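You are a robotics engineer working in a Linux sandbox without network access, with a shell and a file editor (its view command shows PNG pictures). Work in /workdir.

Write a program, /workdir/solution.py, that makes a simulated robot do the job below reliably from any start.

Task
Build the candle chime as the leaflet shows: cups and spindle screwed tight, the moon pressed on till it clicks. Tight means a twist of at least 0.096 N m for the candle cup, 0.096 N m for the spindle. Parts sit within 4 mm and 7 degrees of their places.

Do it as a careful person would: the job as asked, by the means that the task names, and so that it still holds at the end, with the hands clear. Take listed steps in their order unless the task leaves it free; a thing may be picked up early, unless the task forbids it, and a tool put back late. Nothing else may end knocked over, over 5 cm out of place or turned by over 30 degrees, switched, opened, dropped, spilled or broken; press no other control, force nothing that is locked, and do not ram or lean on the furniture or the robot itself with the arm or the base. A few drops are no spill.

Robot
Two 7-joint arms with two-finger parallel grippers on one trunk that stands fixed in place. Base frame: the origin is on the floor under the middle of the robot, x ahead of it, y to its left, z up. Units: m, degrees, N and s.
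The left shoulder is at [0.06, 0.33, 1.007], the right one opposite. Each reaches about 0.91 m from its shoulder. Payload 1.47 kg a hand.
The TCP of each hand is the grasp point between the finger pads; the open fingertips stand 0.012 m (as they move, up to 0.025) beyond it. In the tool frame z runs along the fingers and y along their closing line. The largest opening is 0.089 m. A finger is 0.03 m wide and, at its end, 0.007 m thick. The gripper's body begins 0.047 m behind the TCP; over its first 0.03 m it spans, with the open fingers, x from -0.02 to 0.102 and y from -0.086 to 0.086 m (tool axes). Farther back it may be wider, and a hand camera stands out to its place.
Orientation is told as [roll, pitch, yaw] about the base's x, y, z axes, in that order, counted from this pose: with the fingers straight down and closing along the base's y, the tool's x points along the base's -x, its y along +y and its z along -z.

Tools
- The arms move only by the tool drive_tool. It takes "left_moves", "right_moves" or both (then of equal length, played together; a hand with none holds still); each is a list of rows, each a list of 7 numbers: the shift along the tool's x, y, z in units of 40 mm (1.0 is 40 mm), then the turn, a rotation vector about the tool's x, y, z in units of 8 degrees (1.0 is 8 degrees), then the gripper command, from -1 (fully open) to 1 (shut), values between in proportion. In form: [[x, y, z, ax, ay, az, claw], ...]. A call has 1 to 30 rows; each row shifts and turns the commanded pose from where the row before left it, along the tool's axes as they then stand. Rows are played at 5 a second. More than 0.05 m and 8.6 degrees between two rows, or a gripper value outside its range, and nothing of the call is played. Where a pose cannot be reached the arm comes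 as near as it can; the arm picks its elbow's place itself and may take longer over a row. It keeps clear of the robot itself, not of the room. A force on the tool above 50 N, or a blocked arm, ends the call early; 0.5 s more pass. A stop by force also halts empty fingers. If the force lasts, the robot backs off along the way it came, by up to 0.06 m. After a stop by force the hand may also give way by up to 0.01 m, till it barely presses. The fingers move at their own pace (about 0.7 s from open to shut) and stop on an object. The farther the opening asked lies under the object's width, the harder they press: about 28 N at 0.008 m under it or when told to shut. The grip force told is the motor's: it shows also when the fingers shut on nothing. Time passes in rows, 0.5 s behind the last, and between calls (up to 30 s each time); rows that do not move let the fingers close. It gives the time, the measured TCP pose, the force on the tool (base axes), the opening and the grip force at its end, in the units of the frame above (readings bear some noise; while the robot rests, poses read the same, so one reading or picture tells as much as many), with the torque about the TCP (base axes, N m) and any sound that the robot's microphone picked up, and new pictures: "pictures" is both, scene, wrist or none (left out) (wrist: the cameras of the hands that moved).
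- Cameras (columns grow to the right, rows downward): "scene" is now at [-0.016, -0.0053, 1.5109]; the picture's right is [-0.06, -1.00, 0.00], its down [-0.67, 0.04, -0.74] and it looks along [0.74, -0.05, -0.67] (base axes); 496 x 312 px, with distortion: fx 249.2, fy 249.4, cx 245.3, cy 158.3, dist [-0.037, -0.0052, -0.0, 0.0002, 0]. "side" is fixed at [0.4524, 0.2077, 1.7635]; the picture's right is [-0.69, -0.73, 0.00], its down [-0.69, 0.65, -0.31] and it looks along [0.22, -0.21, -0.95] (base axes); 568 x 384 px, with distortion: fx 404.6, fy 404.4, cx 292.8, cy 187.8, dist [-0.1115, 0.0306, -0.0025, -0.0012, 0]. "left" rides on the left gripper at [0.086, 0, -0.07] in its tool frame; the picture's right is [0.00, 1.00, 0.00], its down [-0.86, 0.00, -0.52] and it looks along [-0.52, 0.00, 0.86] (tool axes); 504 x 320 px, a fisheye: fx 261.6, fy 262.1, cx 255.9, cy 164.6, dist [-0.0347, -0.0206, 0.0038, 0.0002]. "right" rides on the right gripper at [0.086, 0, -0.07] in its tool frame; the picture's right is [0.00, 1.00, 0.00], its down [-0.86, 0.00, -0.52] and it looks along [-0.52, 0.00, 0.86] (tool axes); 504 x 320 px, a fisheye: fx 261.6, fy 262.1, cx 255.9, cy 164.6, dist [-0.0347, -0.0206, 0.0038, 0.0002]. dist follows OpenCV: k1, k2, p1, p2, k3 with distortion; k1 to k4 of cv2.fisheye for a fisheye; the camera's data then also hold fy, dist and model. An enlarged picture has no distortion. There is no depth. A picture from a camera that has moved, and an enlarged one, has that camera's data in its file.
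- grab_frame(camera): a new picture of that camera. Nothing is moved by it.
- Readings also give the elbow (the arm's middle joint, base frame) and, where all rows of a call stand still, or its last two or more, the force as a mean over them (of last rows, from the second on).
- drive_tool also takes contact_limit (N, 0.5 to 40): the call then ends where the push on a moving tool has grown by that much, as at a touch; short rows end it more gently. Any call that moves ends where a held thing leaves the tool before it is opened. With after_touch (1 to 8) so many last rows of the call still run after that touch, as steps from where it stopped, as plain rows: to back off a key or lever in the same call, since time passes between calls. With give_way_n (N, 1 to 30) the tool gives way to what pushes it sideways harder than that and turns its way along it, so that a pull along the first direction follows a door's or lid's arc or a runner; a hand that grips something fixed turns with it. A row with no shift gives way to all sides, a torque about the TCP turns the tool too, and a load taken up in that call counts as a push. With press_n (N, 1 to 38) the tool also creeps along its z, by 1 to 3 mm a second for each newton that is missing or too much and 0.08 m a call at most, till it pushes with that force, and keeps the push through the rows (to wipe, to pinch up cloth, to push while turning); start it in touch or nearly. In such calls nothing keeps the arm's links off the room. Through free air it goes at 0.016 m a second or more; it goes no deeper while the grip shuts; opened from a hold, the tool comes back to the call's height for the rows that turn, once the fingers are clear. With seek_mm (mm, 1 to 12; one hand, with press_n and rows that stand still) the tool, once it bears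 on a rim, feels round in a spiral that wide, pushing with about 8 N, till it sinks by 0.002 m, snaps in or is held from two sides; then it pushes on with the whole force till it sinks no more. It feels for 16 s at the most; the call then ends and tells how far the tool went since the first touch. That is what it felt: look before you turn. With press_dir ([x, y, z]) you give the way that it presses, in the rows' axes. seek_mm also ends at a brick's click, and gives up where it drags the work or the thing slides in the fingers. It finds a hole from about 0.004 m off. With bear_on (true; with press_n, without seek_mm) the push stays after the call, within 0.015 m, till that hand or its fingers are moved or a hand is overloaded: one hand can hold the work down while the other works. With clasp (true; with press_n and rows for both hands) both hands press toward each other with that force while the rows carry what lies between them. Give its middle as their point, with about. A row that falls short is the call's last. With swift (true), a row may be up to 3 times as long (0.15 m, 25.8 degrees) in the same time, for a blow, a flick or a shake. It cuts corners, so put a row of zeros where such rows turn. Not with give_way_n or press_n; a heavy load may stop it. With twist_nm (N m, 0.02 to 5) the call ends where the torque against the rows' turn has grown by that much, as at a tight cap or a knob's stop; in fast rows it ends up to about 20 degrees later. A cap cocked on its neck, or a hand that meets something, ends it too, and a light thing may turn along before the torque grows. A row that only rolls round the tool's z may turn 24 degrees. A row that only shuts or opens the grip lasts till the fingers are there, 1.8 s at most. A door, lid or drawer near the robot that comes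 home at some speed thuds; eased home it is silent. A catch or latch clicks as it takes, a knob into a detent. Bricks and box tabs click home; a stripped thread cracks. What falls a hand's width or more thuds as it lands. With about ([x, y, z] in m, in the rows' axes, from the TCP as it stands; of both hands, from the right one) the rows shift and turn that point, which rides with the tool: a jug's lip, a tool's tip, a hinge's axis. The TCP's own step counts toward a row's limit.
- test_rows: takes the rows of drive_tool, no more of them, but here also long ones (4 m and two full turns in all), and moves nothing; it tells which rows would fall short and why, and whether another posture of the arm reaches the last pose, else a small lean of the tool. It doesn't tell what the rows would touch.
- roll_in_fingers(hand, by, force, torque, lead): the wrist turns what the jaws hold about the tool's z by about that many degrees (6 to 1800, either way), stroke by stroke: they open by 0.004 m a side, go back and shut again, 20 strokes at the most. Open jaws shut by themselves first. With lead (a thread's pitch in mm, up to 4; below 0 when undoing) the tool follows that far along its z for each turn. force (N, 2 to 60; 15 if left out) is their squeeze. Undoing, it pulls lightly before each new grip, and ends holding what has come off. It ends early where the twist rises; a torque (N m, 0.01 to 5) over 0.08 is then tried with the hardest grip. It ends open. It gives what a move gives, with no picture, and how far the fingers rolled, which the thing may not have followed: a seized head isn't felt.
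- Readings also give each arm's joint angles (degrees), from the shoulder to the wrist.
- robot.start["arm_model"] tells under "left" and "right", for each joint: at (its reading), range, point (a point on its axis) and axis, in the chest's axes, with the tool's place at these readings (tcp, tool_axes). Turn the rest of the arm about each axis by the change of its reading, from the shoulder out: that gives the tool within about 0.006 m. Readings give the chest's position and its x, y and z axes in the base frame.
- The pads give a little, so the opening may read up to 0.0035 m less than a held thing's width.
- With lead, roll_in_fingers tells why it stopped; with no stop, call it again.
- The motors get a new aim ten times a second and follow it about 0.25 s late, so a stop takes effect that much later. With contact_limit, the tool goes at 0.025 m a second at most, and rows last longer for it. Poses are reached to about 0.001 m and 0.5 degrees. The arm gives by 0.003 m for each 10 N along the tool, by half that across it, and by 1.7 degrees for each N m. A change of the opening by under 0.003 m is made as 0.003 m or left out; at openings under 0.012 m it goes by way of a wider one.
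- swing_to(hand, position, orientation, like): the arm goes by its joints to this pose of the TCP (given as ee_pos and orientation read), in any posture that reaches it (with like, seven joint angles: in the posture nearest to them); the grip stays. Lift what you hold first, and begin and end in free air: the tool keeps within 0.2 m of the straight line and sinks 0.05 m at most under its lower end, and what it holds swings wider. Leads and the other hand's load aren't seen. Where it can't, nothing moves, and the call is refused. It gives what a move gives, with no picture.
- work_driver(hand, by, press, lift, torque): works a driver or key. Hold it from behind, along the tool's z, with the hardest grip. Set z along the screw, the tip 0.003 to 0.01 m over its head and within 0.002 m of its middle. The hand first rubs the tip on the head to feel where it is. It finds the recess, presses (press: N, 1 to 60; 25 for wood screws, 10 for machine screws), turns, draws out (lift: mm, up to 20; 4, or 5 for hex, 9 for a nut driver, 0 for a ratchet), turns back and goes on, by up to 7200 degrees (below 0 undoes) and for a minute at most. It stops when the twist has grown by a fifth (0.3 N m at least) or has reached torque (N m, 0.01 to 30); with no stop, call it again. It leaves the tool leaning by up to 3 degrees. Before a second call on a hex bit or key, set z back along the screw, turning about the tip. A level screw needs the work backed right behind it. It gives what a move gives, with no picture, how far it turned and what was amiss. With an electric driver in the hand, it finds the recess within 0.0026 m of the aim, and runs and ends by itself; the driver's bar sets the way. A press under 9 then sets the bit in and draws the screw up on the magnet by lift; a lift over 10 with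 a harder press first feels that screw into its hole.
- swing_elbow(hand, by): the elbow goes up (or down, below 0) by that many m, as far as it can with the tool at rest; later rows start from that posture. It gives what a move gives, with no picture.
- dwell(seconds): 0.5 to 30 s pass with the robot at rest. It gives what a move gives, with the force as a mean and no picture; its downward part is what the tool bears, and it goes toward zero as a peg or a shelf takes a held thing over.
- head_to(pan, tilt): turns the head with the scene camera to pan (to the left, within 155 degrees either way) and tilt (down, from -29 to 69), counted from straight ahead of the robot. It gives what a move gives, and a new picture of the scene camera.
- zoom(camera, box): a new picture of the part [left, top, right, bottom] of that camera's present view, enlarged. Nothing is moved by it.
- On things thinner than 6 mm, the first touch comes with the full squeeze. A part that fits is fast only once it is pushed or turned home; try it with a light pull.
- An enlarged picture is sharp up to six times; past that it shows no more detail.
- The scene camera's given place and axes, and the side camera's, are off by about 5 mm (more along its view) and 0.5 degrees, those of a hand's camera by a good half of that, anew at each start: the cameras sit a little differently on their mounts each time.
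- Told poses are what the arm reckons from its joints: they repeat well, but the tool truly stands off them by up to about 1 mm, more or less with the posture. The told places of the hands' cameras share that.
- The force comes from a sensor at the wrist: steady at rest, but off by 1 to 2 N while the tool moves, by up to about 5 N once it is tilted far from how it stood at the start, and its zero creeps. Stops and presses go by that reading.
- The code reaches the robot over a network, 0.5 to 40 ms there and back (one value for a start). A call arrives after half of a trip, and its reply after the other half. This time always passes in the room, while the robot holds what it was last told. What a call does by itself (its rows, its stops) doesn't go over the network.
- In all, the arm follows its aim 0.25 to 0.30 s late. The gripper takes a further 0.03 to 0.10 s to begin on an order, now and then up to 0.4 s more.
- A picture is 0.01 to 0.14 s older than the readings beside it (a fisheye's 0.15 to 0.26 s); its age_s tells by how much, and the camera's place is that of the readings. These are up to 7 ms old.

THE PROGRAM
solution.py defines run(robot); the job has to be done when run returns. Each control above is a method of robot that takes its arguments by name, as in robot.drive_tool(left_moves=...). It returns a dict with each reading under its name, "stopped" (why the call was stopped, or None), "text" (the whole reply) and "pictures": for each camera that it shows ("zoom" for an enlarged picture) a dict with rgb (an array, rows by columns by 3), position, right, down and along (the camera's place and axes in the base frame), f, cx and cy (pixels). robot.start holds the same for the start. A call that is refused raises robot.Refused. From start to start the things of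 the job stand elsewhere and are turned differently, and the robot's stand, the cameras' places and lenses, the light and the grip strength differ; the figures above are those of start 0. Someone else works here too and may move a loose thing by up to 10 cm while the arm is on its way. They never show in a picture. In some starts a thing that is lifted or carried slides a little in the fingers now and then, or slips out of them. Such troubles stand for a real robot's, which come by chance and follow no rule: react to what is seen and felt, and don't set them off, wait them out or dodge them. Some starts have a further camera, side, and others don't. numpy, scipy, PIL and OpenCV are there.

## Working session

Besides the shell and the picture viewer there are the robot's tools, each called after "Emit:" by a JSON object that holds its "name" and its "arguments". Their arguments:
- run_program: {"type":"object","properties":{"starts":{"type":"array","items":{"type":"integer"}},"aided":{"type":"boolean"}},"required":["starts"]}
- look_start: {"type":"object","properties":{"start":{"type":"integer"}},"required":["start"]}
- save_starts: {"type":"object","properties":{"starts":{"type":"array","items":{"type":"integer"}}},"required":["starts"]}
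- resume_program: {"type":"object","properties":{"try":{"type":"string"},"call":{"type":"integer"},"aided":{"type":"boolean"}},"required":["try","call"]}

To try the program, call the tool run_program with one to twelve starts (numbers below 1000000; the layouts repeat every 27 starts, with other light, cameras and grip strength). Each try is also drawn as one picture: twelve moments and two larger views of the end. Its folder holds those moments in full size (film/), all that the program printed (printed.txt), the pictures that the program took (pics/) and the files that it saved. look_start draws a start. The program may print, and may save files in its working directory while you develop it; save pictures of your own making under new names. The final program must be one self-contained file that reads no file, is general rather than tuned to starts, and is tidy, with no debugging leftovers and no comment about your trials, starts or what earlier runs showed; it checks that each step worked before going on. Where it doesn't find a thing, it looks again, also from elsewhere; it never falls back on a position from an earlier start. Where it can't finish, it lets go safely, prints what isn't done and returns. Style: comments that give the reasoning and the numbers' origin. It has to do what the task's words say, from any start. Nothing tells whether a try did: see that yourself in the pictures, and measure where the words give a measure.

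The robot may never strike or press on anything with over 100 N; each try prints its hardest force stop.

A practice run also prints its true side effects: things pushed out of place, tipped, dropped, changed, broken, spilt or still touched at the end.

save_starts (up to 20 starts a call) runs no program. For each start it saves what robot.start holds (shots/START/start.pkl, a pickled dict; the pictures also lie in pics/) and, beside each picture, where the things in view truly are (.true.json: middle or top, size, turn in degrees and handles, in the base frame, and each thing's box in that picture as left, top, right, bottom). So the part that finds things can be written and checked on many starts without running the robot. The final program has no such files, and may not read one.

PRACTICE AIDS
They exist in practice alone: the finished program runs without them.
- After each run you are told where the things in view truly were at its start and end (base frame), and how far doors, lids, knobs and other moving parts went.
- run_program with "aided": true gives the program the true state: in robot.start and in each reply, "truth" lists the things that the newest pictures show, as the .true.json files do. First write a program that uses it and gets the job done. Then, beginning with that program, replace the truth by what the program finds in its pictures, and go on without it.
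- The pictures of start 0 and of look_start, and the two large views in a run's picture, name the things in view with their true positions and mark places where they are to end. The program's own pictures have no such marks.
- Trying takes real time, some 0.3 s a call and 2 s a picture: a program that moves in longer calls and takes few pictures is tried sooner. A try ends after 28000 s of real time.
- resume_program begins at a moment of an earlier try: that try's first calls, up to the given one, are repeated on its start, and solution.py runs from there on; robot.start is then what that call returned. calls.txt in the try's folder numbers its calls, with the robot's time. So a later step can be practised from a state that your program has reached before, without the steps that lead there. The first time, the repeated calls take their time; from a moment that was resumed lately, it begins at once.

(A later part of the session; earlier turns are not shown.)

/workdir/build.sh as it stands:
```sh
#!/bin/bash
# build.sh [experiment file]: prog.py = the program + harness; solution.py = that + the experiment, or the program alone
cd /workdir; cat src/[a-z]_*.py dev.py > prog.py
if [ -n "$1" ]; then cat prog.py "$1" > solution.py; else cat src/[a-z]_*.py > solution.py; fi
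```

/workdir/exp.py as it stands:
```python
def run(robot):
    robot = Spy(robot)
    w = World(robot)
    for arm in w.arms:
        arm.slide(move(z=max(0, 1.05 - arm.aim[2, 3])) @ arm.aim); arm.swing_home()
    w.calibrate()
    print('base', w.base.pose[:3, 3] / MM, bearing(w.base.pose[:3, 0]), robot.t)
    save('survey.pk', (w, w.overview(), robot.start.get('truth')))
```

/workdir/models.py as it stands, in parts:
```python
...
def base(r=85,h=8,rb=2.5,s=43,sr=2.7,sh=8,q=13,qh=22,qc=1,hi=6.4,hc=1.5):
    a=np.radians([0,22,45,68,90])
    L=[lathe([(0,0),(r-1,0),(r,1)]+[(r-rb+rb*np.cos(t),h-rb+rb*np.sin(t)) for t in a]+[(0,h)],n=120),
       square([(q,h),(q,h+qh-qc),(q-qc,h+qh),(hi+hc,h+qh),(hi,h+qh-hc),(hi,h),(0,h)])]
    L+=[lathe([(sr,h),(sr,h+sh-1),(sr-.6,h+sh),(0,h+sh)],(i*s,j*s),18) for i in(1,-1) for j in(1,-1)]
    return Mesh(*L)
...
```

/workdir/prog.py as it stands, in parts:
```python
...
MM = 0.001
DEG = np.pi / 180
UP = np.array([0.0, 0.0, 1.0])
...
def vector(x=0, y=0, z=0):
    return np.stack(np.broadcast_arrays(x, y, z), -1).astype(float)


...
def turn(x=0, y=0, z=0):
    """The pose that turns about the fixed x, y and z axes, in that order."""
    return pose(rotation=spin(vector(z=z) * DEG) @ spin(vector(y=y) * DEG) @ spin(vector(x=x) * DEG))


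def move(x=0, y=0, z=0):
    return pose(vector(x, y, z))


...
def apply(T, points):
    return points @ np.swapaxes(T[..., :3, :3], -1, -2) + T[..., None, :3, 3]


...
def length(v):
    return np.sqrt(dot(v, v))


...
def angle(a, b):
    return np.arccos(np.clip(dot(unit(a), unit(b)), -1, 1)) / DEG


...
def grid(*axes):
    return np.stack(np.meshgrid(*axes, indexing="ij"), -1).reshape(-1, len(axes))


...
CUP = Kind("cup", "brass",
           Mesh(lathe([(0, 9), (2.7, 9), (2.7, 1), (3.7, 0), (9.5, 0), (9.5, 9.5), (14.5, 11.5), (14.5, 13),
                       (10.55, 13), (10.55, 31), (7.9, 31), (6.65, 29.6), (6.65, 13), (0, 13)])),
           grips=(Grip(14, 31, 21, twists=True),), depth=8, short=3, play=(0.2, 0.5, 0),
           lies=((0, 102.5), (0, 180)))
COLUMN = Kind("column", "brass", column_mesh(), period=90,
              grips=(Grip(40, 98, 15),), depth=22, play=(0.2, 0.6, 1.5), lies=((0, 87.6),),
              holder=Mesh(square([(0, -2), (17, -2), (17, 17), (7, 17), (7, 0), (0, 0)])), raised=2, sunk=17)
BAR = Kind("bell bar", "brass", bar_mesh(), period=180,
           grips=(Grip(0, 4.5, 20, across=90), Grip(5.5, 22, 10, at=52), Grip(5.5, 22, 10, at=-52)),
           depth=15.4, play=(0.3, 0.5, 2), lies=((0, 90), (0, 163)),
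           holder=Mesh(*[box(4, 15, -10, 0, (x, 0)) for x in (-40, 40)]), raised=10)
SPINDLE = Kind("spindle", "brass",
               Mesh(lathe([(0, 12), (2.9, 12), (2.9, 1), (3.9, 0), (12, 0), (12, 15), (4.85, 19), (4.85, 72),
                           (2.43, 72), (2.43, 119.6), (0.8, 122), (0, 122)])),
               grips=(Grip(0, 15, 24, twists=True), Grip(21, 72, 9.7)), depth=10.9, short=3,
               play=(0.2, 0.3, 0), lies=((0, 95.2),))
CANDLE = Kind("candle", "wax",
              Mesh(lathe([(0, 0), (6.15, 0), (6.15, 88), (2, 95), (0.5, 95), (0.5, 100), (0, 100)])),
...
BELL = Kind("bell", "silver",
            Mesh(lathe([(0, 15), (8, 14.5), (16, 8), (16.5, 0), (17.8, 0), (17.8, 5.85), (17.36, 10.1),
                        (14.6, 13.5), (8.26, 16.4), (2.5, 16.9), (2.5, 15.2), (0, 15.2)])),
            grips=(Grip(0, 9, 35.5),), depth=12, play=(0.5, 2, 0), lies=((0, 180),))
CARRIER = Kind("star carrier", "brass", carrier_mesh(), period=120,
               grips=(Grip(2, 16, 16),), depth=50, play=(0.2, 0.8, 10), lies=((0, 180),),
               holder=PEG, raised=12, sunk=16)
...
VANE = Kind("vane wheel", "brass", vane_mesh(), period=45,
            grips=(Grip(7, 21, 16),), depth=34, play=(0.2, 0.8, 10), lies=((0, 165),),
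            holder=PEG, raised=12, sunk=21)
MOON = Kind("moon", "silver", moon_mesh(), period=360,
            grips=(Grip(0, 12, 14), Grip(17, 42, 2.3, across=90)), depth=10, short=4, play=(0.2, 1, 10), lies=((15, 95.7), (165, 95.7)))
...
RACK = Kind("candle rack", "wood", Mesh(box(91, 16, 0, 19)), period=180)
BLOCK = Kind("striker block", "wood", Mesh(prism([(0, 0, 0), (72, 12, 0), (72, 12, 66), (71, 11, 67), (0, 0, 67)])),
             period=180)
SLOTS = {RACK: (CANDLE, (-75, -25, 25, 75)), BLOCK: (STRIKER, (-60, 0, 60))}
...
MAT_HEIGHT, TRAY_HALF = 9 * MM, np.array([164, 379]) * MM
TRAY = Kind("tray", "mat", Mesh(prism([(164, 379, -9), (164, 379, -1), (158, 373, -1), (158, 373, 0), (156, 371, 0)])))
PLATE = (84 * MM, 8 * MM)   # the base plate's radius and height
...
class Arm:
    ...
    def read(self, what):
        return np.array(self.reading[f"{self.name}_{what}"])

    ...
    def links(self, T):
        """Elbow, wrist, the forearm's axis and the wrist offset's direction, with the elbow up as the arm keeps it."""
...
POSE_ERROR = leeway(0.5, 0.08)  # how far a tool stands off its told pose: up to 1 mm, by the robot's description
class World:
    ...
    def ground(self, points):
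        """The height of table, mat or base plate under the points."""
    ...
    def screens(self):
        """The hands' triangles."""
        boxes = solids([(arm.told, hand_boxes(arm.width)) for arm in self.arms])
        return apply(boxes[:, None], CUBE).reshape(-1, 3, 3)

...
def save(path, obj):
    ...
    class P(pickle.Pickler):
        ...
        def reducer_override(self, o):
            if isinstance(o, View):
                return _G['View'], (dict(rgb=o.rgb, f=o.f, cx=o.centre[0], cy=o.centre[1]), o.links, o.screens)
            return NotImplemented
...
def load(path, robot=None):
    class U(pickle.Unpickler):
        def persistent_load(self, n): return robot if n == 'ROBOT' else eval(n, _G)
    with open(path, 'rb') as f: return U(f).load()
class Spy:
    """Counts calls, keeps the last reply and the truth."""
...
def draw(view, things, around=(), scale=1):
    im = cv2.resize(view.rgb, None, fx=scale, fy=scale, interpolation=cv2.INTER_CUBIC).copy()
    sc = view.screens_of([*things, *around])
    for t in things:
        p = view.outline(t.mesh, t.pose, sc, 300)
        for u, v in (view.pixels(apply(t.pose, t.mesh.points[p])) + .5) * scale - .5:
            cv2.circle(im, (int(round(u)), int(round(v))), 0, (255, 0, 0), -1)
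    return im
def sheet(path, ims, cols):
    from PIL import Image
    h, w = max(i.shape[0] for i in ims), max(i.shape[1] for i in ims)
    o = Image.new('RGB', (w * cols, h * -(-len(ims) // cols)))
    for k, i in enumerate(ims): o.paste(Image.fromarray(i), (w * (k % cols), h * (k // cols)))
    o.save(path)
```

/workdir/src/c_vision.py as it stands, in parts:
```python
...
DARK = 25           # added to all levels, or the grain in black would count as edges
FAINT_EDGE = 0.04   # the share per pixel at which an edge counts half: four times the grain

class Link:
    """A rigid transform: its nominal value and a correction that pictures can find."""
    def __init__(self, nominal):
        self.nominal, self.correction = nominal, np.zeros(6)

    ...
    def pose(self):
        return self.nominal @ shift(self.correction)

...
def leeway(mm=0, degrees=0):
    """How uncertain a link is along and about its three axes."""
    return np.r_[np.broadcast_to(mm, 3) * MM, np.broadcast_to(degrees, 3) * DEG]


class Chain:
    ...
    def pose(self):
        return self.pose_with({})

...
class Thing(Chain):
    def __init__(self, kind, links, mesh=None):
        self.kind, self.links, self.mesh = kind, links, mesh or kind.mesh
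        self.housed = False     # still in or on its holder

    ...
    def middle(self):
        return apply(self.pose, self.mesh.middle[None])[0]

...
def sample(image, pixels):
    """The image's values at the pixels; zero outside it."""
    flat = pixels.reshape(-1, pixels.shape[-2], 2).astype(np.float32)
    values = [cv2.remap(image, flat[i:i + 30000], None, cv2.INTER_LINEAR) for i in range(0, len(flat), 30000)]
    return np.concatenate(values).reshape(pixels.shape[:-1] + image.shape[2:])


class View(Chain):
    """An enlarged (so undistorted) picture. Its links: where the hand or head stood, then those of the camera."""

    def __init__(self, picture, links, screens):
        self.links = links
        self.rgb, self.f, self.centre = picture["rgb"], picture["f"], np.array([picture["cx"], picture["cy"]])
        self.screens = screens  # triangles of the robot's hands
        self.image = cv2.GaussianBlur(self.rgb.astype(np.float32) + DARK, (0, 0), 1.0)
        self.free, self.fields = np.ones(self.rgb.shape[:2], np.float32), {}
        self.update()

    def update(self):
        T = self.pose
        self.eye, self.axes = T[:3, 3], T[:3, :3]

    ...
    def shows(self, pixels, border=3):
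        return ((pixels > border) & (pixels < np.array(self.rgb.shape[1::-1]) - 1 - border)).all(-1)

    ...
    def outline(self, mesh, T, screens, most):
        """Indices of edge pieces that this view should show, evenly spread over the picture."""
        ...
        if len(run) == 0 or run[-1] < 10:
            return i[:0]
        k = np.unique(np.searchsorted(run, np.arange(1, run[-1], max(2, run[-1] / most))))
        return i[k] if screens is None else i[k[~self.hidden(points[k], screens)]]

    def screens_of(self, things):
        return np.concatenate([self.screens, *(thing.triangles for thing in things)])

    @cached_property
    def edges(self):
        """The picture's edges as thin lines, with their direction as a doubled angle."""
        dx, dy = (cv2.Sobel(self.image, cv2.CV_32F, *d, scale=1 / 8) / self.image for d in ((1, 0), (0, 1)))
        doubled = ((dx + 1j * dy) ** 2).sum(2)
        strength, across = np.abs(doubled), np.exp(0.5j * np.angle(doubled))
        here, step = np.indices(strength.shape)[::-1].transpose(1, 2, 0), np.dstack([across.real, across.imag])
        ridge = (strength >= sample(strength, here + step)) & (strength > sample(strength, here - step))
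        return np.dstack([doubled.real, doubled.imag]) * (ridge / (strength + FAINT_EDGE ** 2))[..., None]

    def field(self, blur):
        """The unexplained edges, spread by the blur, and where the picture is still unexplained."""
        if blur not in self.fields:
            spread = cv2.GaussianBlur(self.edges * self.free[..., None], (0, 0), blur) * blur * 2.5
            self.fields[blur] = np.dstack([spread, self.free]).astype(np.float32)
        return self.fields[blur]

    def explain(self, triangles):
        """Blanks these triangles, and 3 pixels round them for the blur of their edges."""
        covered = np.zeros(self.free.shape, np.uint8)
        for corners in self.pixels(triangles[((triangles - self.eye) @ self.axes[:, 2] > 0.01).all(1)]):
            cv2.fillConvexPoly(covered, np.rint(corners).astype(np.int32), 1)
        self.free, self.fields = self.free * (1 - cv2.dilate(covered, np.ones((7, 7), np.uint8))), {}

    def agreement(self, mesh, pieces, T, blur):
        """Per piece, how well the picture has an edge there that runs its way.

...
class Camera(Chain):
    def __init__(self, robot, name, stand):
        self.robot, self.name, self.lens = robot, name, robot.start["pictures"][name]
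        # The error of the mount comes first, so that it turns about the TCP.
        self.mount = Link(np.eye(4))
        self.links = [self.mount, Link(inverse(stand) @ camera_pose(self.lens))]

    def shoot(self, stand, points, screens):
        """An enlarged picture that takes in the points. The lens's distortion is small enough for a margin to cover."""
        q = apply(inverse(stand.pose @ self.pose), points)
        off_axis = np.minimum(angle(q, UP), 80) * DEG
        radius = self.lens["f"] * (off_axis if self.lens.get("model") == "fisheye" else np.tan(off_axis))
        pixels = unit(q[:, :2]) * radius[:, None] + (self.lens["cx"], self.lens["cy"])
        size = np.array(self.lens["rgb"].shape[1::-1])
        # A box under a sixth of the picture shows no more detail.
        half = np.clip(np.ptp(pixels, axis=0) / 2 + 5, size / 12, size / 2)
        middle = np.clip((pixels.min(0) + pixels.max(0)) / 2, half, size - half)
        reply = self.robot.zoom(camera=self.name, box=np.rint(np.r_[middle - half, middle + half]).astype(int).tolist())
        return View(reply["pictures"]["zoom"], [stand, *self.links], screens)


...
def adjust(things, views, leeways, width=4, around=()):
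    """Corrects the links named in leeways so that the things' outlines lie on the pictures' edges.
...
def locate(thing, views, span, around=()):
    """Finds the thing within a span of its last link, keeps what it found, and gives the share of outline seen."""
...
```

View /workdir/pics/m.png

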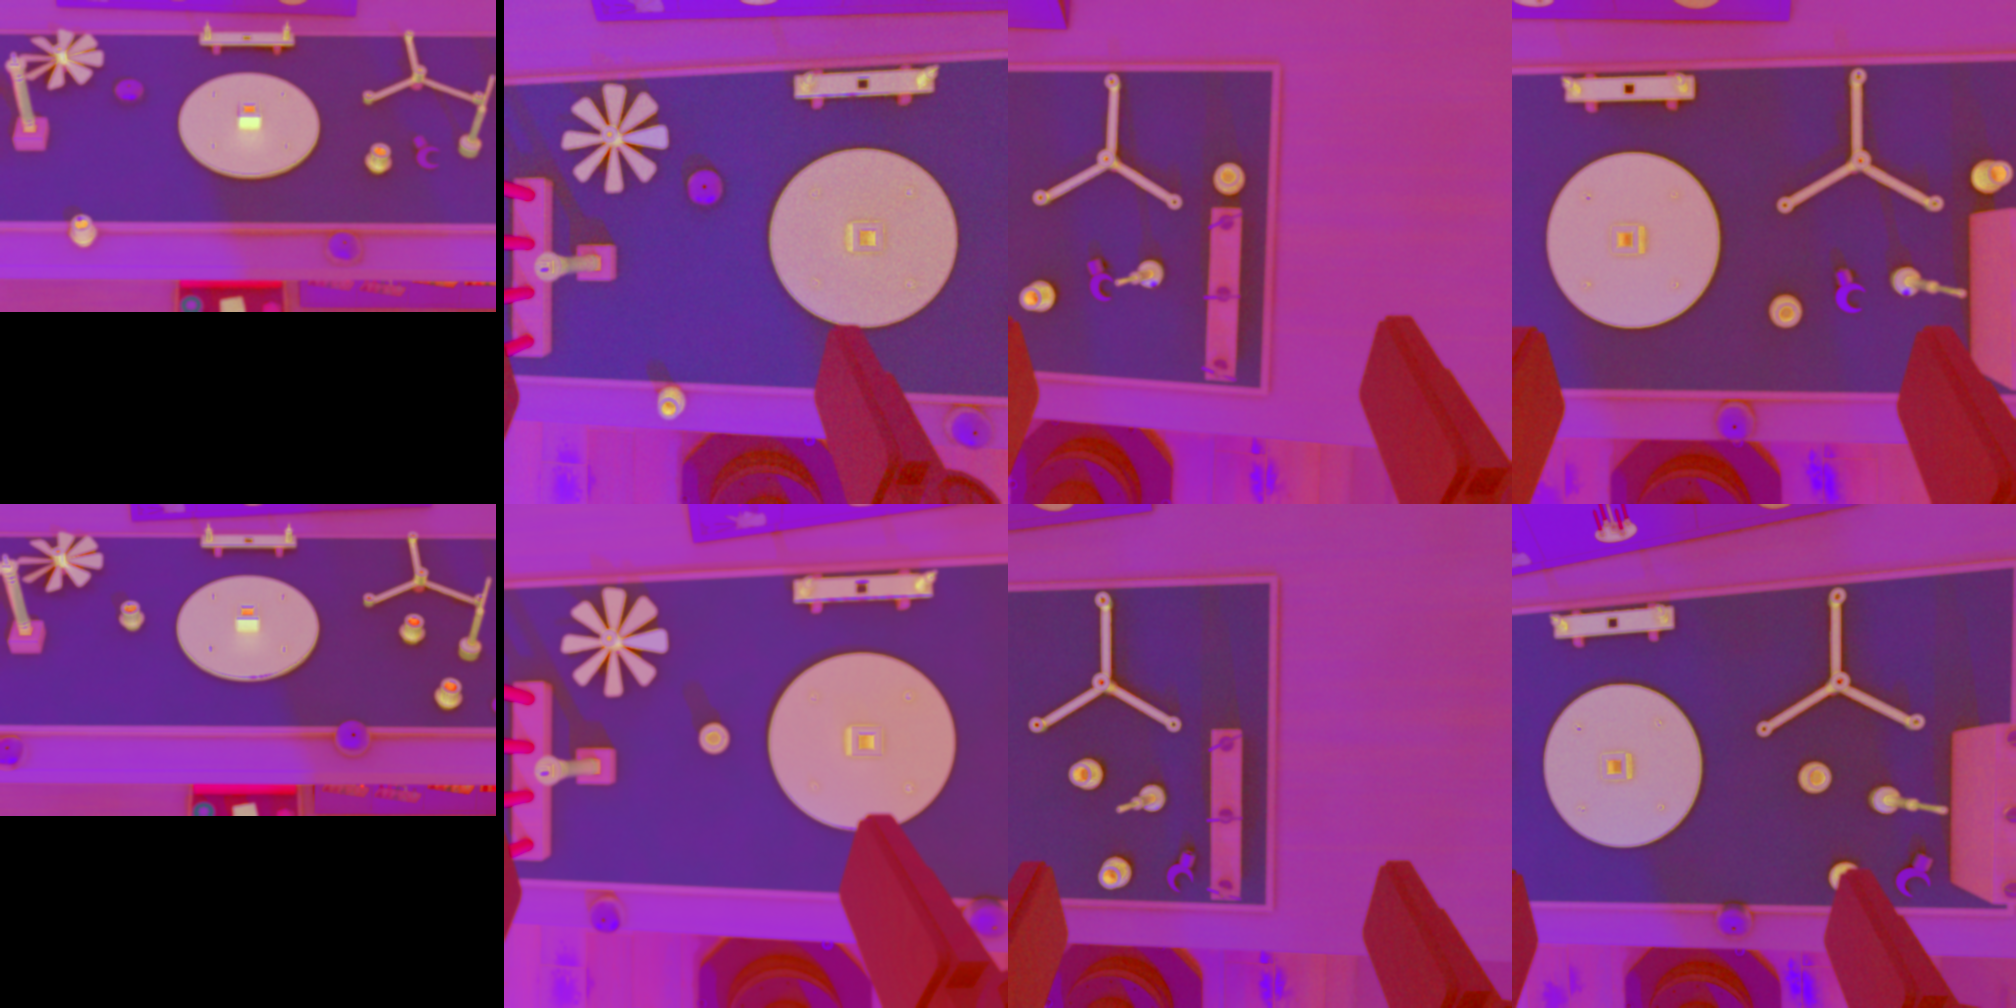

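```bash
cd /workdir; python - <<'EOF'
s=open('src/c_vision.py').read()
s=s.replace('''    def __init__(self, picture, links, screens):
        self.links = links
''','''    def __init__(self, picture, links, screens, palette):
        self.links, self.palette = links, palette
''')
s=s.replace('''    @cached_property
    def edges(self):''','''    @cached_property
    def chroma(self):
        """Log of red over green and of green over blue: the same in light and shade, and shifted as one by a cast."""
        return -np.diff(np.log(self.image), axis=2)

    @cached_property
    def paint(self):
        """For each colour of the palette, and for "other", how likely each pixel is of it."""
        fits = {name: np.exp(-0.5 * (length(self.chroma - colour) / SPREAD[name]) ** 2) for name, colour in self.palette.items()}
        fits["other"] = np.full(self.free.shape, 0.01)
        return {name: (fit / sum(fits.values())).astype(np.float32) for name, fit in fits.items()}

    def painted(self, colour, points):
        """How likely the picture shows the colour at the points; where it shows them not, an even guess."""
        pixels = self.pixels(points)
        return 0.4 + sample(self.free, pixels) * (sample(self.paint[colour], pixels) - 0.4)

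    @cached_property
    def edges(self):''')
s=s.replace('''FAINT_EDGE = 0.04 ''','''SPREAD = {"mat": 0.04, "table": 0.04, "wood": 0.05, "silver": 0.06, "brass": 0.12}     # of each colour's chroma
FAINT_EDGE = 0.04 ''')
s=s.replace('''        self.mount = Link(np.eye(4))
''','''        self.mount, self.palette = Link(np.eye(4)), {}
''').replace("[stand, *self.links], screens)","[stand, *self.links], screens, self.palette)")
s=s.replace('''    flat = pixels.reshape(-1, pixels.shape[-2], 2).astype(np.float32)
    values = [cv2.remap(image, flat[i:i + 30000], None, cv2.INTER_LINEAR) for i in range(0, len(flat), 30000)]
    return np.concatenate(values).reshape(pixels.shape[:-1] + image.shape[2:])''','''    # OpenCV takes a table of pixels with under 32767 rows and columns.
    count = pixels.size // 2
    table = np.resize(pixels.astype(np.float32), (count // 256 + 1, 256, 2))
    values = cv2.remap(image, table, None, cv2.INTER_LINEAR).reshape((-1,) + image.shape[2:])
    return values[:count].reshape(pixels.shape[:-1] + image.shape[2:])''')
open('src/c_vision.py','w').write(s)
s=open('src/b_kit.py').read()
s=s.replace('"candle", "wax"','"candle", "other"')
open('src/b_kit.py','w').write(s)
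s=open('dev.py').read()
s=s.replace("o.links, o.screens)","o.links, o.screens, o.palette)")
s=s.replace("""        def persistent_load(self, n): return robot if n == 'ROBOT' else eval(n, _G)""","""        def persistent_load(self, n):
            if n == 'View': return lambda a, b, c, d=None: View(a, b, c, d)
            return robot if n == 'ROBOT' else eval(n, _G)""")
open('dev.py','w').write(s)
EOF
cat > src/f_find.py <<'EOF'


# ------------------------------------------------------------------- finding

def rests(kind):
    """The ways that the kind rests on level ground: its pose, the turn after which it looks the same, and if housed."""
    if kind.holder:
        yield move(z=kind.raised * MM), kind.period, True
    for spun, tilt in ((0, 0), *kind.lies):
        T = turn(x=tilt) @ turn(z=spun)
        x, y, _ = apply(T, kind.mesh.middle[None])[0] * (tilt > 0)
        yield move(-x, -y, -apply(T, kind.mesh.skin)[:, 2].min()) @ T, 360 if tilt % 180 else kind.period, False


def slack(thing, mm):
    """A leeway in which no point of the thing moves by much more than so many mm."""
    degrees = min(15, mm * MM / thing.mesh.radius / DEG)
    return leeway(mm, (degrees, degrees, degrees * (thing.kind.period > 0)))


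def likeness(kind, T, views, blur, screens=None):
    """For a stack of nearby poses: the share of outline on edges, times the share of skin in the right colour."""
    skin = kind.mesh.skin[::len(kind.mesh.skin) // 30 + 1]
    edges, colours = [], []
    for view in views:
        pieces = view.outline(kind.mesh, T[len(T) // 2], screens and screens[view], 200 if screens else 40)
        if len(pieces):
            edges.append(view.agreement(kind.mesh, pieces, T, blur).mean(1))
            colours.append(view.painted(kind.colour, apply(T, skin)).mean(1))
    # What few views show is less sure.
    return np.sum(edges, 0) * np.sum(colours, 0) / (len(edges) + 0.3) ** 2 + np.zeros(len(T))


def seek(kind, views, spots, known):
    """The likeliest thing of this kind that rests on one of the spots and is still unexplained, and its likeness."""
    tints = [cv2.GaussianBlur(view.paint[kind.colour] * view.free, (0, 0), 5) for view in views]
    found = []
    for rest, period, housed in rests(kind):
        # Only where the views show its colour round its middle is it worth trying each turn.
        middles = spots + (rest @ (0, 0, kind.mesh.middle[2], 1))[2] * UP
        tint = sum(sample(image, view.pixels(middles)) for view, image in zip(views, tints))
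        tint /= sum(sample(view.free, view.pixels(middles)) for view in views) + 0.5
        some = spots[tint > max(0.12, np.sort(tint)[-1500])]
        tiles = np.floor(some[:, :2] / 0.08) @ (1, 100)
        for tile in np.unique(tiles):
            here = pose(some[tiles == tile])
            watching = [view for view in views if view.shows(view.pixels(here[0, :3, 3]), -50)]
            poses = np.array([here @ turn(z=yaw) @ rest for yaw in np.arange(0, max(period, 1), min(20, 6 * MM / kind.mesh.radius / DEG))])
            scores = np.array([likeness(kind, T, watching, 3) for T in poses])
            found.append((scores.max(), poses.reshape(-1, 4, 4)[scores.argmax()], housed))
    best, most = None, 0
    log = []
    for s0, T, housed in sorted(found, key=lambda each: -each[0])[:5]:
        thing = Thing(kind, [Link(T)])
        thing.housed = housed
        locate(thing, views, slack(thing, 4), known)
        score = likeness(kind, thing.pose[None], views, 1, {view: view.screens_of([thing, *known]) for view in views})[0]
        log.append((score, s0, thing))
        if score > most:
            best, most = thing, score
    return best, most, sorted(log, key=lambda e: -e[0])
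EOF
./build.sh exp.py
cat > d2.py <<'EOF'
from prog import *
import glob,time,sys
for f in sys.argv[1:]:
    w,views,tr=load(f+'/survey.pk'); t0=time.time(); print(f)
    w.tray=tray=Thing(TRAY,[Link(pose(w.base.pose[:3,3]))])
    sh=locate(tray,views[3:],leeway((120,120,0),(0,0,5)),[w.base])
    r=adjust([tray,w.base],views,{tray.links[0]:leeway((3,3,0),(0,0,.5)),w.head.mount:leeway(10,1),**{v.links[0]:POSE_ERROR for v in views[3:]}},width=8)
    spots=apply(tray.pose,vector(*grid(np.arange(-0.2,0.19,0.004),np.arange(-0.5,0.5,0.004)).T)); spots[:,2]=w.ground(spots)
    for vs in (views[:3],views[3:5],views[5:]):
        pal={}
        for name,h in (('table',0),('mat',MAT_HEIGHT),('brass',MAT_HEIGHT+PLATE[1])):
            p=spots[abs(spots[:,2]-w.table-h)<MM]
            pal[name]=np.median(np.concatenate([sample(v.chroma,v.pixels(p))[v.shows(v.pixels(p))] for v in vs]),0)
        pal['silver']=pal['brass']-(.19,.58); pal['wood']=pal['brass']-(.02,.38)
        for v in vs: v.palette=pal
    known=[w.base]
    for v in views: v.explain(v.screens_of(known))
    for kind in [RACK,BLOCK,VANE,CARRIER,BAR,COLUMN,SPINDLE,CUP,CUP,CUP,CUP,CUP,BELL,BELL,BELL,MOON,MOON]:
        t0=time.time()
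        t,sc,c=seek(kind,views,spots[spots[:,2]>w.table] if kind in SLOTS else spots,known)
        if t is None: print(' ',kind.name,None); continue
        new=[t]; other=[a for a,b,x in c if length(x.middle-t.middle)>.015]
        err=min(length(t.middle-x['centre']) for x in tr)/MM
        print('  %-13s %4.1fs'%(kind.name,time.time()-t0),(t.middle/MM).round(),'tilt %3d'%angle(t.pose[:3,2],UP),'H' if t.housed else ' ','score %.2f (%.2f) next %.2f err %d'%(sc,c[0][1],max(other+[0]),err))
        if sum(x.kind is kind for x in known)>={CUP:4,BELL:2}.get(kind,1): continue
        if kind in SLOTS:
            k,xs=SLOTS[kind]; new+=[Thing(k,[Link(t.pose@move(x*MM,0,k.raised*MM))]) for x in xs]
        if t.housed: new.append(Thing(None,[Link(t.pose)],kind.holder))
        known+=new
        for v in views: v.explain(np.concatenate([x.triangles for x in new]))
    sheet('pics/m.png',[draw(v,known) for v in views[3:]+views[:3]],4)
EOF
time python d2.py runs/017_start55
```

```text
runs/017_start55
  candle rack    4.3s [ 658. -371.  761.] tilt   3   score 0.14 (0.23) next 0.12 err 42
  striker block  3.9s [857. -26. 776.] tilt   7   score 0.09 (0.13) next 0.07 err 24
  vane wheel     6.5s [792. 199. 770.] tilt   0 H score 0.34 (0.33) next 0.24 err 1
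  star carrier   8.7s [ 752. -239.  769.] tilt   0 H score 0.54 (0.46) next 0.39 err 34
  bell bar      10.5s [841. -44. 759.] tilt   4   score 0.10 (0.13) next 0.10 err 18
  column         6.3s [667. 220. 818.] tilt   0 H score 0.11 (0.13) next 0.11 err 1
  spindle        4.0s [ 652. -300.  809.] tilt   0   score 0.42 (0.33) next 0.14 err 75
  cup            1.7s [ 637. -182.  764.] tilt   0   score 0.56 (0.40) next 0.51 err 0
  cup            1.8s [522. -40. 755.] tilt   0   score 0.51 (0.37) next 0.45 err 73
  cup            1.8s [ 563. -165.  764.] tilt   0   score 0.45 (0.47) next 0.00 err 0
  cup            1.4s [824. 289. 763.] tilt   0   score 0.17 (0.15) next 0.06 err 1
  cup            0.8s [840.  10. 759.] tilt 100   score 0.05 (0.05) next 0.00 err 52
  bell           1.4s [ 524. -114.  751.] tilt  23   score 0.28 (0.29) next 0.17 err 3
  bell           1.3s [577. 140. 756.] tilt   2   score 0.17 (0.22) next 0.07 err 1
  bell           1.0s [684. 434. 747.] tilt 153   score 0.07 (0.07) next 0.03 err 153
  moon           2.8s [ 787. -370.  769.] tilt   0   score 0.27 (0.29) next 0.09 err 90
  moon           2.6s [790. 322. 769.] tilt  10   score 0.06 (0.08) next 0.05 err 46
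real	1m3.982s
user	1m6.822s
sys	0m0.380s
```

```bash
cd /workdir; cat > d4.py <<'EOF'
from prog import *
import glob,time,sys
def prep(f):
    w,views,tr=load(f+'/survey.pk')
    w.tray=tray=Thing(TRAY,[Link(pose(w.base.pose[:3,3]))])
    sh=locate(tray,views[3:],leeway((120,120,0),(0,0,5)),[w.base])
    r=adjust([tray,w.base],views,{tray.links[0]:leeway((3,3,0),(0,0,.5)),w.head.mount:leeway(10,1),**{v.links[0]:POSE_ERROR for v in views[3:]}},width=8)
    spots=apply(tray.pose,vector(*grid(np.arange(-0.2,0.19,0.004),np.arange(-0.5,0.5,0.004)).T)); spots[:,2]=w.ground(spots)
    for vs in (views[:3],views[3:5],views[5:]):
        pal={}
        for name,h in (('table',0),('mat',MAT_HEIGHT),('brass',MAT_HEIGHT+PLATE[1])):
            p=spots[abs(spots[:,2]-w.table-h)<MM]
            pal[name]=np.median(np.concatenate([sample(v.chroma,v.pixels(p))[v.shows(v.pixels(p))] for v in vs]),0)
        pal['silver']=pal['brass']-(.19,.58); pal['wood']=pal['brass']-(.02,.38)
        for v in vs: v.palette=pal
    return w,views,tr,spots
if __name__=='__main__':
    w,views,tr,spots=prep(sys.argv[1])
    y0=-.04
    T=[Thing(RACK,[Link(move(.662,.29,.749))]),Thing(BLOCK,[Link(move(.642,-.375,.749))]),Thing(BAR,[Link(move(.837,y0,.759)@turn(z=90))]),Thing(COLUMN,[Link(move(.667,.22,.751))]),Thing(CUP,[Link(move(.823,.29,.749))])]
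    for t in T:
        print(t.kind.name,[likeness(t.kind,t.pose[None],[v],3).round(2)[0]*1.69 for v in views]); locate(t,views,slack(t,4)); print('   ',t.pose[:3,3]/MM,np.array([likeness(t.kind,t.pose[None],[v],1,{v:v.screens_of([t])})[0]*1.69 for v in views]))
    cols=dict(mat=(0,90,0),table=(120,120,120),wood=(200,80,0),silver=(255,255,255),brass=(255,220,0),other=(200,0,200))
    ims=[np.uint8(sum(v.paint[k][...,None]*np.array(c) for k,c in cols.items())) for v in views]
    sheet('pics/m.png',[draw(v,T) for v in (views[0],views[3],views[4],views[5])]+[ims[i] for i in (0,3,4,5)],4)
EOF
python d4.py runs/017_start55
```

```text
candle rack [np.float64(0.3549), np.float64(0.0), np.float64(0.0), np.float64(0.5914999999999999), np.float64(0.37179999999999996), np.float64(0.0), np.float64(0.0)]
    [662.6  289.77 747.42] [0.3  0.   0.   0.44 0.36 0.   0.  ]
striker block [np.float64(0.0), np.float64(0.0), np.float64(0.5408), np.float64(0.0), np.float64(0.0), np.float64(0.4225), np.float64(0.6083999999999999)]
    [ 641.47 -375.43  747.76] [0.   0.   0.45 0.   0.   0.28 0.46]
bell bar [np.float64(0.507), np.float64(0.5408), np.float64(0.5914999999999999), np.float64(0.0), np.float64(0.7098), np.float64(0.0), np.float64(0.7098)]
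    [837.53 -40.79 757.75] [0.44 0.46 0.43 0.   0.54 0.   0.6 ]
column [np.float64(0.30419999999999997), np.float64(0.2873), np.float64(0.0), np.float64(0.3549), np.float64(0.3887), np.float64(0.0), np.float64(0.0)]
    [667.46 219.87 750.63] [0.3  0.27 0.   0.36 0.25 0.   0.  ]
cup [np.float64(0.37179999999999996), np.float64(0.338), np.float64(0.0), np.float64(0.7098), np.float64(0.6591), np.float64(0.0), np.float64(0.0)]
    [823.91 289.47 747.52] [0.48 0.33 0.   0.57 0.59 0.   0.  ]
```

View /workdir/pics/m.png

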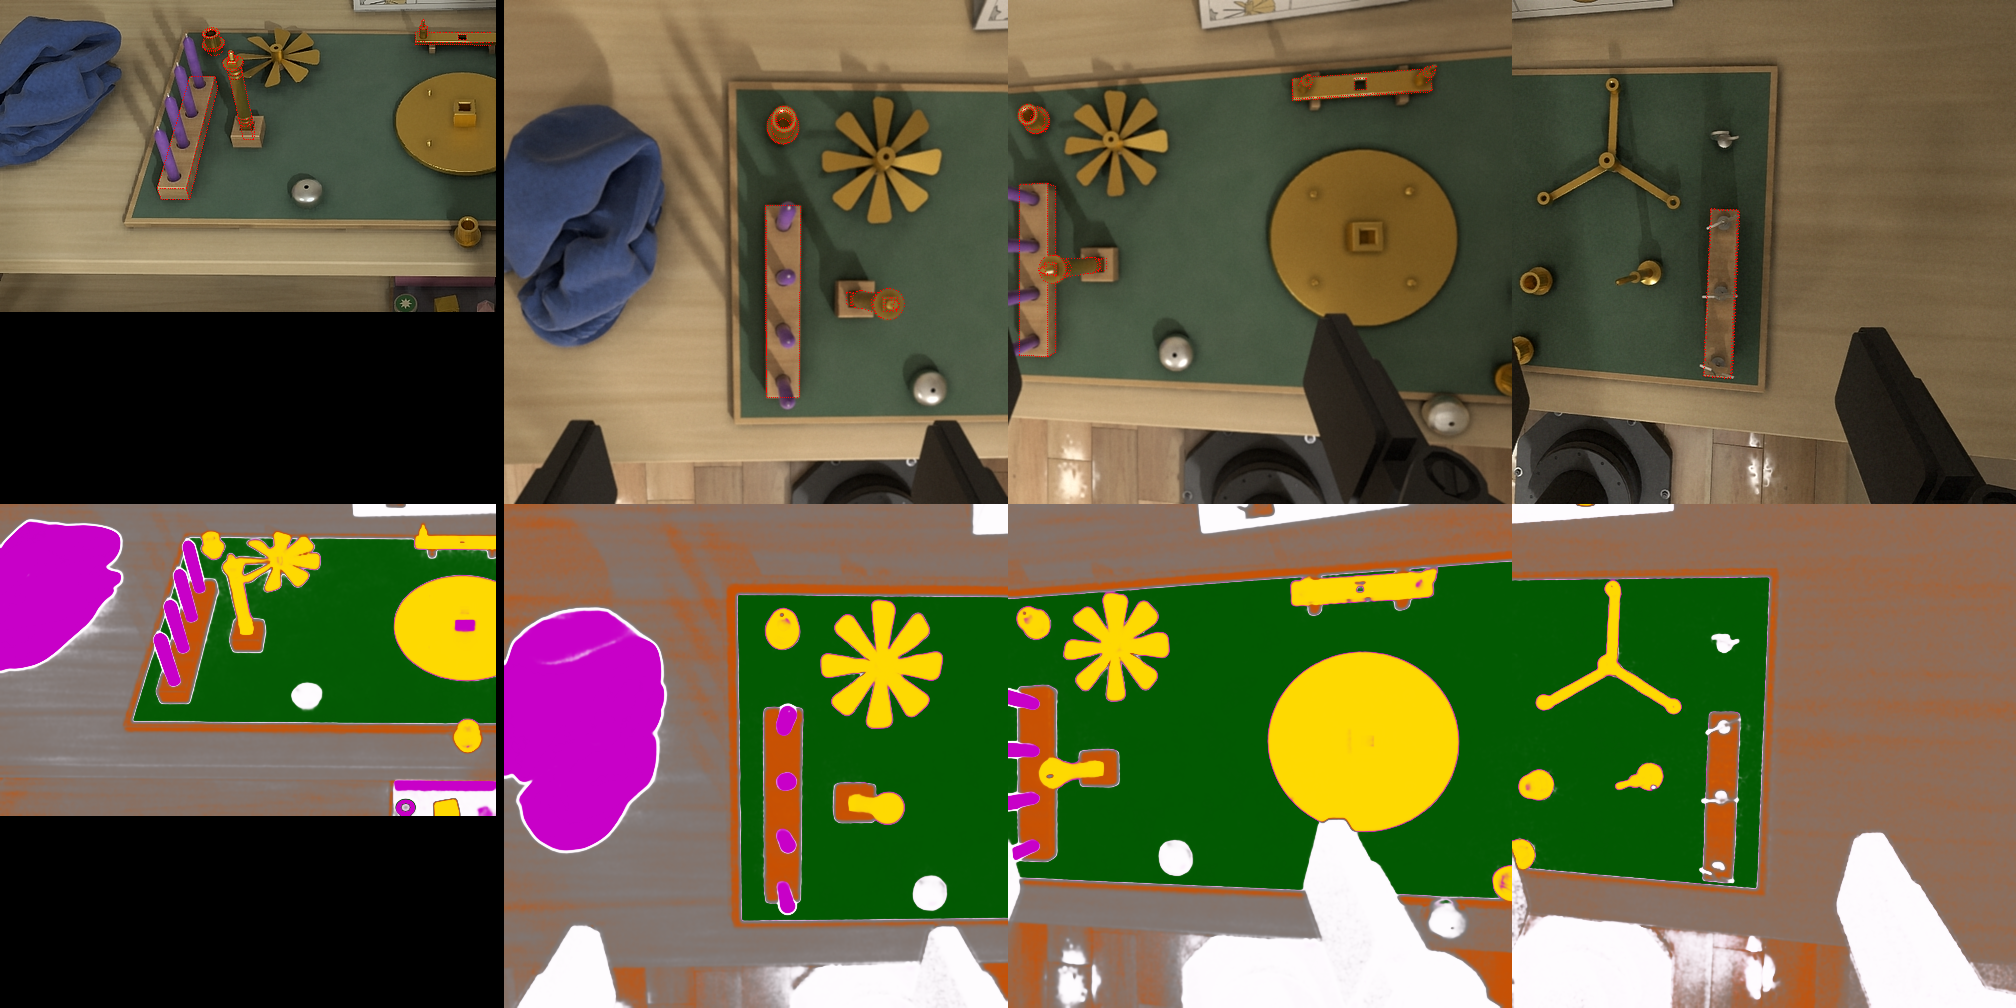

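```bash
cd /workdir; cat > d5.py <<'EOF'
from d4 import *
w,views,tr,spots=prep('runs/017_start55')
for v in views: v.explain(v.screens_of([w.base]))
T=move(.662,.29,.749)
print([float(likeness(RACK,T[None],[v],3).round(2)[0]*1.69) for v in views])
sheet('pics/m.png',[np.uint8(v.rgb*(.3+.7*v.free[...,None])) for v in views[3:]+views[:3]],4)
EOF
python d5.py
```

```text
[0.3549, 0.0, 0.0, 0.0338, 0.0338, 0.0, 0.0]
```

View /workdir/pics/m.png

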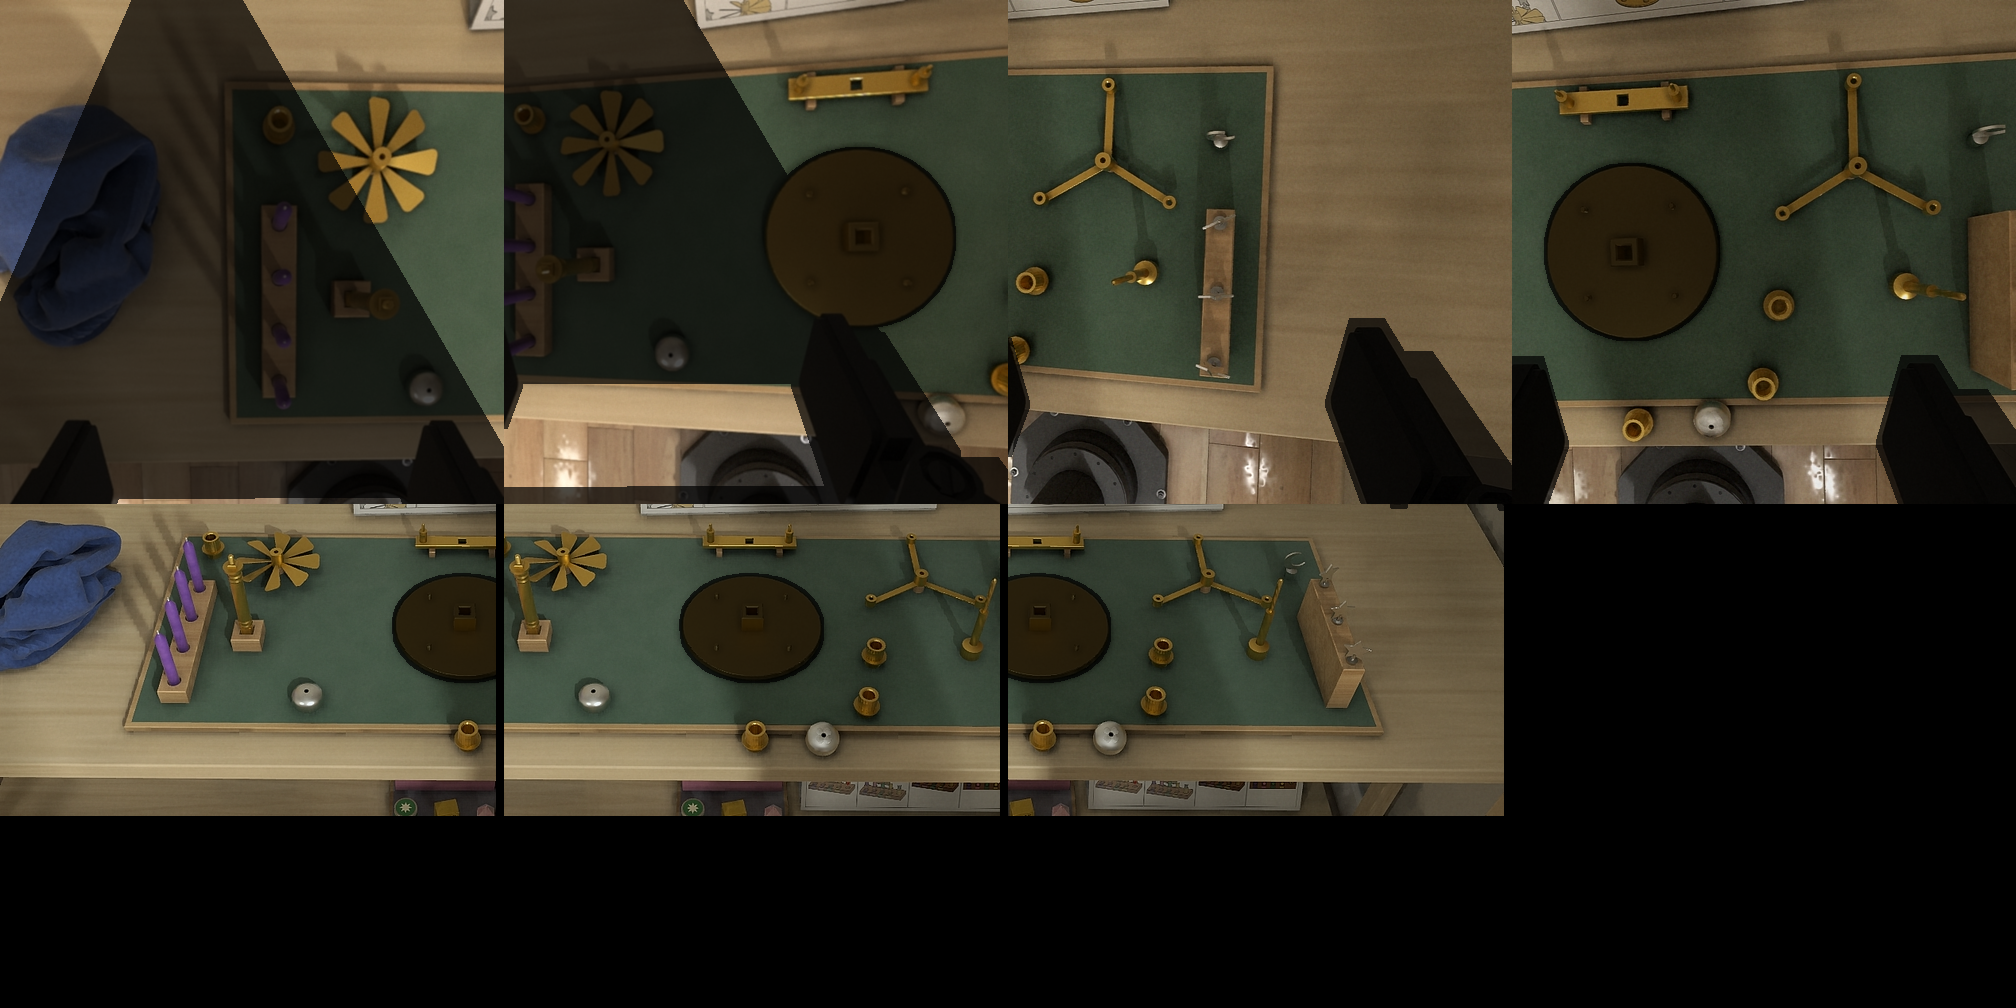

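```bash
cd /workdir; python - <<'EOF'
s=open('src/c_vision.py').read()
s=s.replace("""        self.screens = screens  # triangles of the robot's hands
""","")
s=s.replace("""{}
        self.update()
""","""{}
        self.update()
        self.screens = screens[length(screens.mean(1) - self.eye) > 0.04]   # the hands, but not this camera's housing
""")
open('src/c_vision.py','w').write(s)
EOF
./build.sh exp.py; (python d2.py runs/017_start55 runs/016_start39 > o1.txt &  python d2.py runs/016_start40 runs/016_start36 > o2.txt; wait); cat o1.txt o2.txt
```

```text
runs/017_start55
  candle rack    4.1s [663. 290. 757.] tilt   0   score 0.30 (0.26) next 0.29 err 47
  striker block  3.9s [ 642. -375.  781.] tilt   0   score 0.32 (0.32) next 0.09 err 18
  vane wheel     8.3s [792. 199. 770.] tilt   0 H score 0.53 (0.49) next 0.00 err 1
  star carrier  12.6s [ 752. -239.  769.] tilt   0 H score 0.54 (0.47) next 0.39 err 34
  bell bar      15.1s [837. -41. 775.] tilt   0 H score 0.44 (0.52) next 0.39 err 1
  column         8.3s [667. 220. 818.] tilt   0 H score 0.23 (0.28) next 0.12 err 1
  spindle        4.4s [ 652. -300.  809.] tilt   0   score 0.43 (0.33) next 0.14 err 75
  cup            2.0s [ 637. -182.  764.] tilt   0   score 0.56 (0.40) next 0.51 err 0
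  cup            2.0s [522. -40. 755.] tilt   0   score 0.51 (0.37) next 0.45 err 73
  cup            1.8s [ 563. -165.  764.] tilt   0   score 0.45 (0.47) next 0.43 err 0
  cup            1.4s [824. 289. 763.] tilt   0   score 0.43 (0.34) next 0.01 err 1
  cup None
  bell           1.6s [576. 140. 756.] tilt   4   score 0.41 (0.53) next 0.28 err 0
  bell           1.4s [ 525. -114.  751.] tilt  22   score 0.28 (0.29) next 0.08 err 2
  bell           1.8s [850. -17. 753.] tilt   4   score 0.08 (0.07) next 0.03 err 34
  moon           3.5s [ 786. -370.  769.] tilt   1   score 0.27 (0.20) next 0.10 err 89
  moon           2.7s [676. 428. 759.] tilt  15   score 0.09 (0.11) next 0.04 err 143
runs/016_start39
  candle rack    3.9s [661. 340. 757.] tilt   0   score 0.32 (0.29) next 0.29 err 47
  striker block  3.7s [ 644. -325.  780.] tilt   0   score 0.29 (0.33) next 0.10 err 19
  vane wheel     7.1s [791. 251. 770.] tilt   0   score 0.55 (0.32) next 0.15 err 1
  star carrier  10.4s [ 753. -187.  768.] tilt   0   score 0.53 (0.28) next 0.41 err 33
  bell bar      13.8s [837.  11. 774.] tilt   0   score 0.44 (0.36) next 0.39 err 2
  column         8.5s [666. 270. 817.] tilt   0 H score 0.25 (0.28) next 0.10 err 1
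  spindle        4.2s [ 653. -250.  809.] tilt   0   score 0.42 (0.31) next 0.17 err 76
  cup            2.2s [ 661. -124.  763.] tilt   0   score 0.50 (0.50) next 0.37 err 1
  cup            2.1s [516.  33. 754.] tilt   0   score 0.36 (0.35) next 0.32 err 1
  cup            1.6s [789. 345. 763.] tilt   0   score 0.32 (0.33) next 0.22 err 1
  cup            2.0s [ 511. -252.  749.] tilt 101   score 0.22 (0.17) next 0.01 err 92
  cup None
  bell           2.0s [570. 164. 755.] tilt   0   score 0.37 (0.51) next 0.28 err 1
  bell           1.9s [ 524. -161.  749.] tilt  25   score 0.31 (0.27) next 0.08 err 4
  bell           1.8s [889. 163. 748.] tilt   8   score 0.10 (0.13) next 0.10 err 132
  moon           5.2s [ 759. -324.  753.] tilt  94   score 0.30 (0.28) next 0.14 err 74
  moon           5.2s [883. 169. 757.] tilt  14   score 0.13 (0.27) next 0.11 err 122
runs/016_start40
  candle rack    4.1s [661. 191. 757.] tilt   0   score 0.29 (0.33) next 0.27 err 47
  striker block  3.7s [ 643. -474.  781.] tilt   0   score 0.29 (0.38) next 0.06 err 19
  vane wheel     7.8s [791. 101. 770.] tilt   0   score 0.56 (0.33) next 0.00 err 1
  star carrier  11.3s [ 753. -337.  768.] tilt   0 H score 0.50 (0.41) next 0.37 err 34
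  bell bar      12.5s [ 837. -139.  775.] tilt   1 H score 0.42 (0.54) next 0.38 err 1
  column         6.6s [666. 121. 817.] tilt   0 H score 0.20 (0.25) next 0.15 err 2
  spindle        3.6s [ 653. -399.  809.] tilt   0   score 0.42 (0.25) next 0.14 err 69
  cup            1.8s [ 601. -390.  763.] tilt   0   score 0.40 (0.37) next 0.39 err 1
  cup            1.6s [706. 237. 763.] tilt   2   score 0.39 (0.31) next 0.34 err 1
  cup            1.5s [507. -61. 754.] tilt   0   score 0.34 (0.31) next 0.14 err 1
  cup            1.2s [ 507. -392.  749.] tilt  15   score 0.15 (0.09) next 0.00 err 94
  cup None
  bell           1.7s [692.  46. 752.] tilt   2   score 0.33 (0.58) next 0.22 err 5
  bell           1.7s [ 518. -256.  745.] tilt   3   score 0.22 (0.23) next 0.06 err 4
  bell           1.6s [ 849. -138.  754.] tilt   0   score 0.06 (0.07) next 0.05 err 24
  moon           3.6s [ 694. -434.  754.] tilt  95   score 0.16 (0.15) next 0.08 err 62
  moon           3.1s [892.   1. 743.] tilt 106   score 0.08 (0.11) next 0.07 err 143
runs/016_start36
  candle rack    4.0s [660. 190. 758.] tilt   0   score 0.30 (0.28) next 0.28 err 46
  striker block  4.4s [ 644. -474.  781.] tilt   0   score 0.31 (0.33) next 0.07 err 19
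  vane wheel     7.0s [791. 101. 771.] tilt   0   score 0.55 (0.36) next 0.00 err 1
  star carrier   9.9s [ 753. -337.  768.] tilt   0   score 0.51 (0.26) next 0.38 err 34
  bell bar      12.7s [ 836. -138.  777.] tilt   1 H score 0.43 (0.55) next 0.39 err 2
  column         6.1s [666. 120. 819.] tilt   0 H score 0.19 (0.25) next 0.13 err 0
  spindle        3.6s [ 653. -399.  809.] tilt   0   score 0.47 (0.35) next 0.10 err 71
  cup            1.7s [704.  53. 764.] tilt   0   score 0.53 (0.58) next 0.51 err 1
  cup            1.5s [ 675. -283.  764.] tilt   0   score 0.51 (0.41) next 0.48 err 63
  cup            1.4s [ 661. -344.  764.] tilt   0   score 0.48 (0.50) next 0.37 err 1
  cup            1.1s [657. 293. 755.] tilt   1   score 0.37 (0.48) next 0.07 err 2
  cup None
  bell           2.3s [568.  -3. 757.] tilt   3   score 0.46 (0.41) next 0.19 err 0
  bell           1.9s [ 530. -269.  749.] tilt   4   score 0.19 (0.26) next 0.09 err 7
  bell           1.8s [ 553. -398.  750.] tilt 159   score 0.09 (0.07) next 0.07 err 95
  moon           3.9s [ 552. -399.  754.] tilt  93   score 0.25 (0.18) next 0.07 err 94
  moon           3.6s [692. 310. 757.] tilt   5   score 0.08 (0.10) next 0.07 err 37
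```

```bash
cd /workdir; cat > d5.py <<'EOF'
from d4 import *
ims=[]
for f,ps in (('runs/016_start40',[(.507,-.392,.75),(.694,-.434,.755),(.518,-.256,.75)]),('runs/016_start39',[(.511,-.252,.75)])):
  w,views,tr,spots=prep(f)
  for p in ps:
    for v in (views[2],views[5],views[6]):
        c=v.pixels(np.array(p)); ims.append(cv2.resize(cv2.getRectSubPix(v.rgb,(80,80),tuple(c)),None,fx=3,fy=3,interpolation=cv2.INTER_CUBIC))
sheet('pics/m.png',ims,6)
EOF
python d5.py
```

```text
(no output)
```

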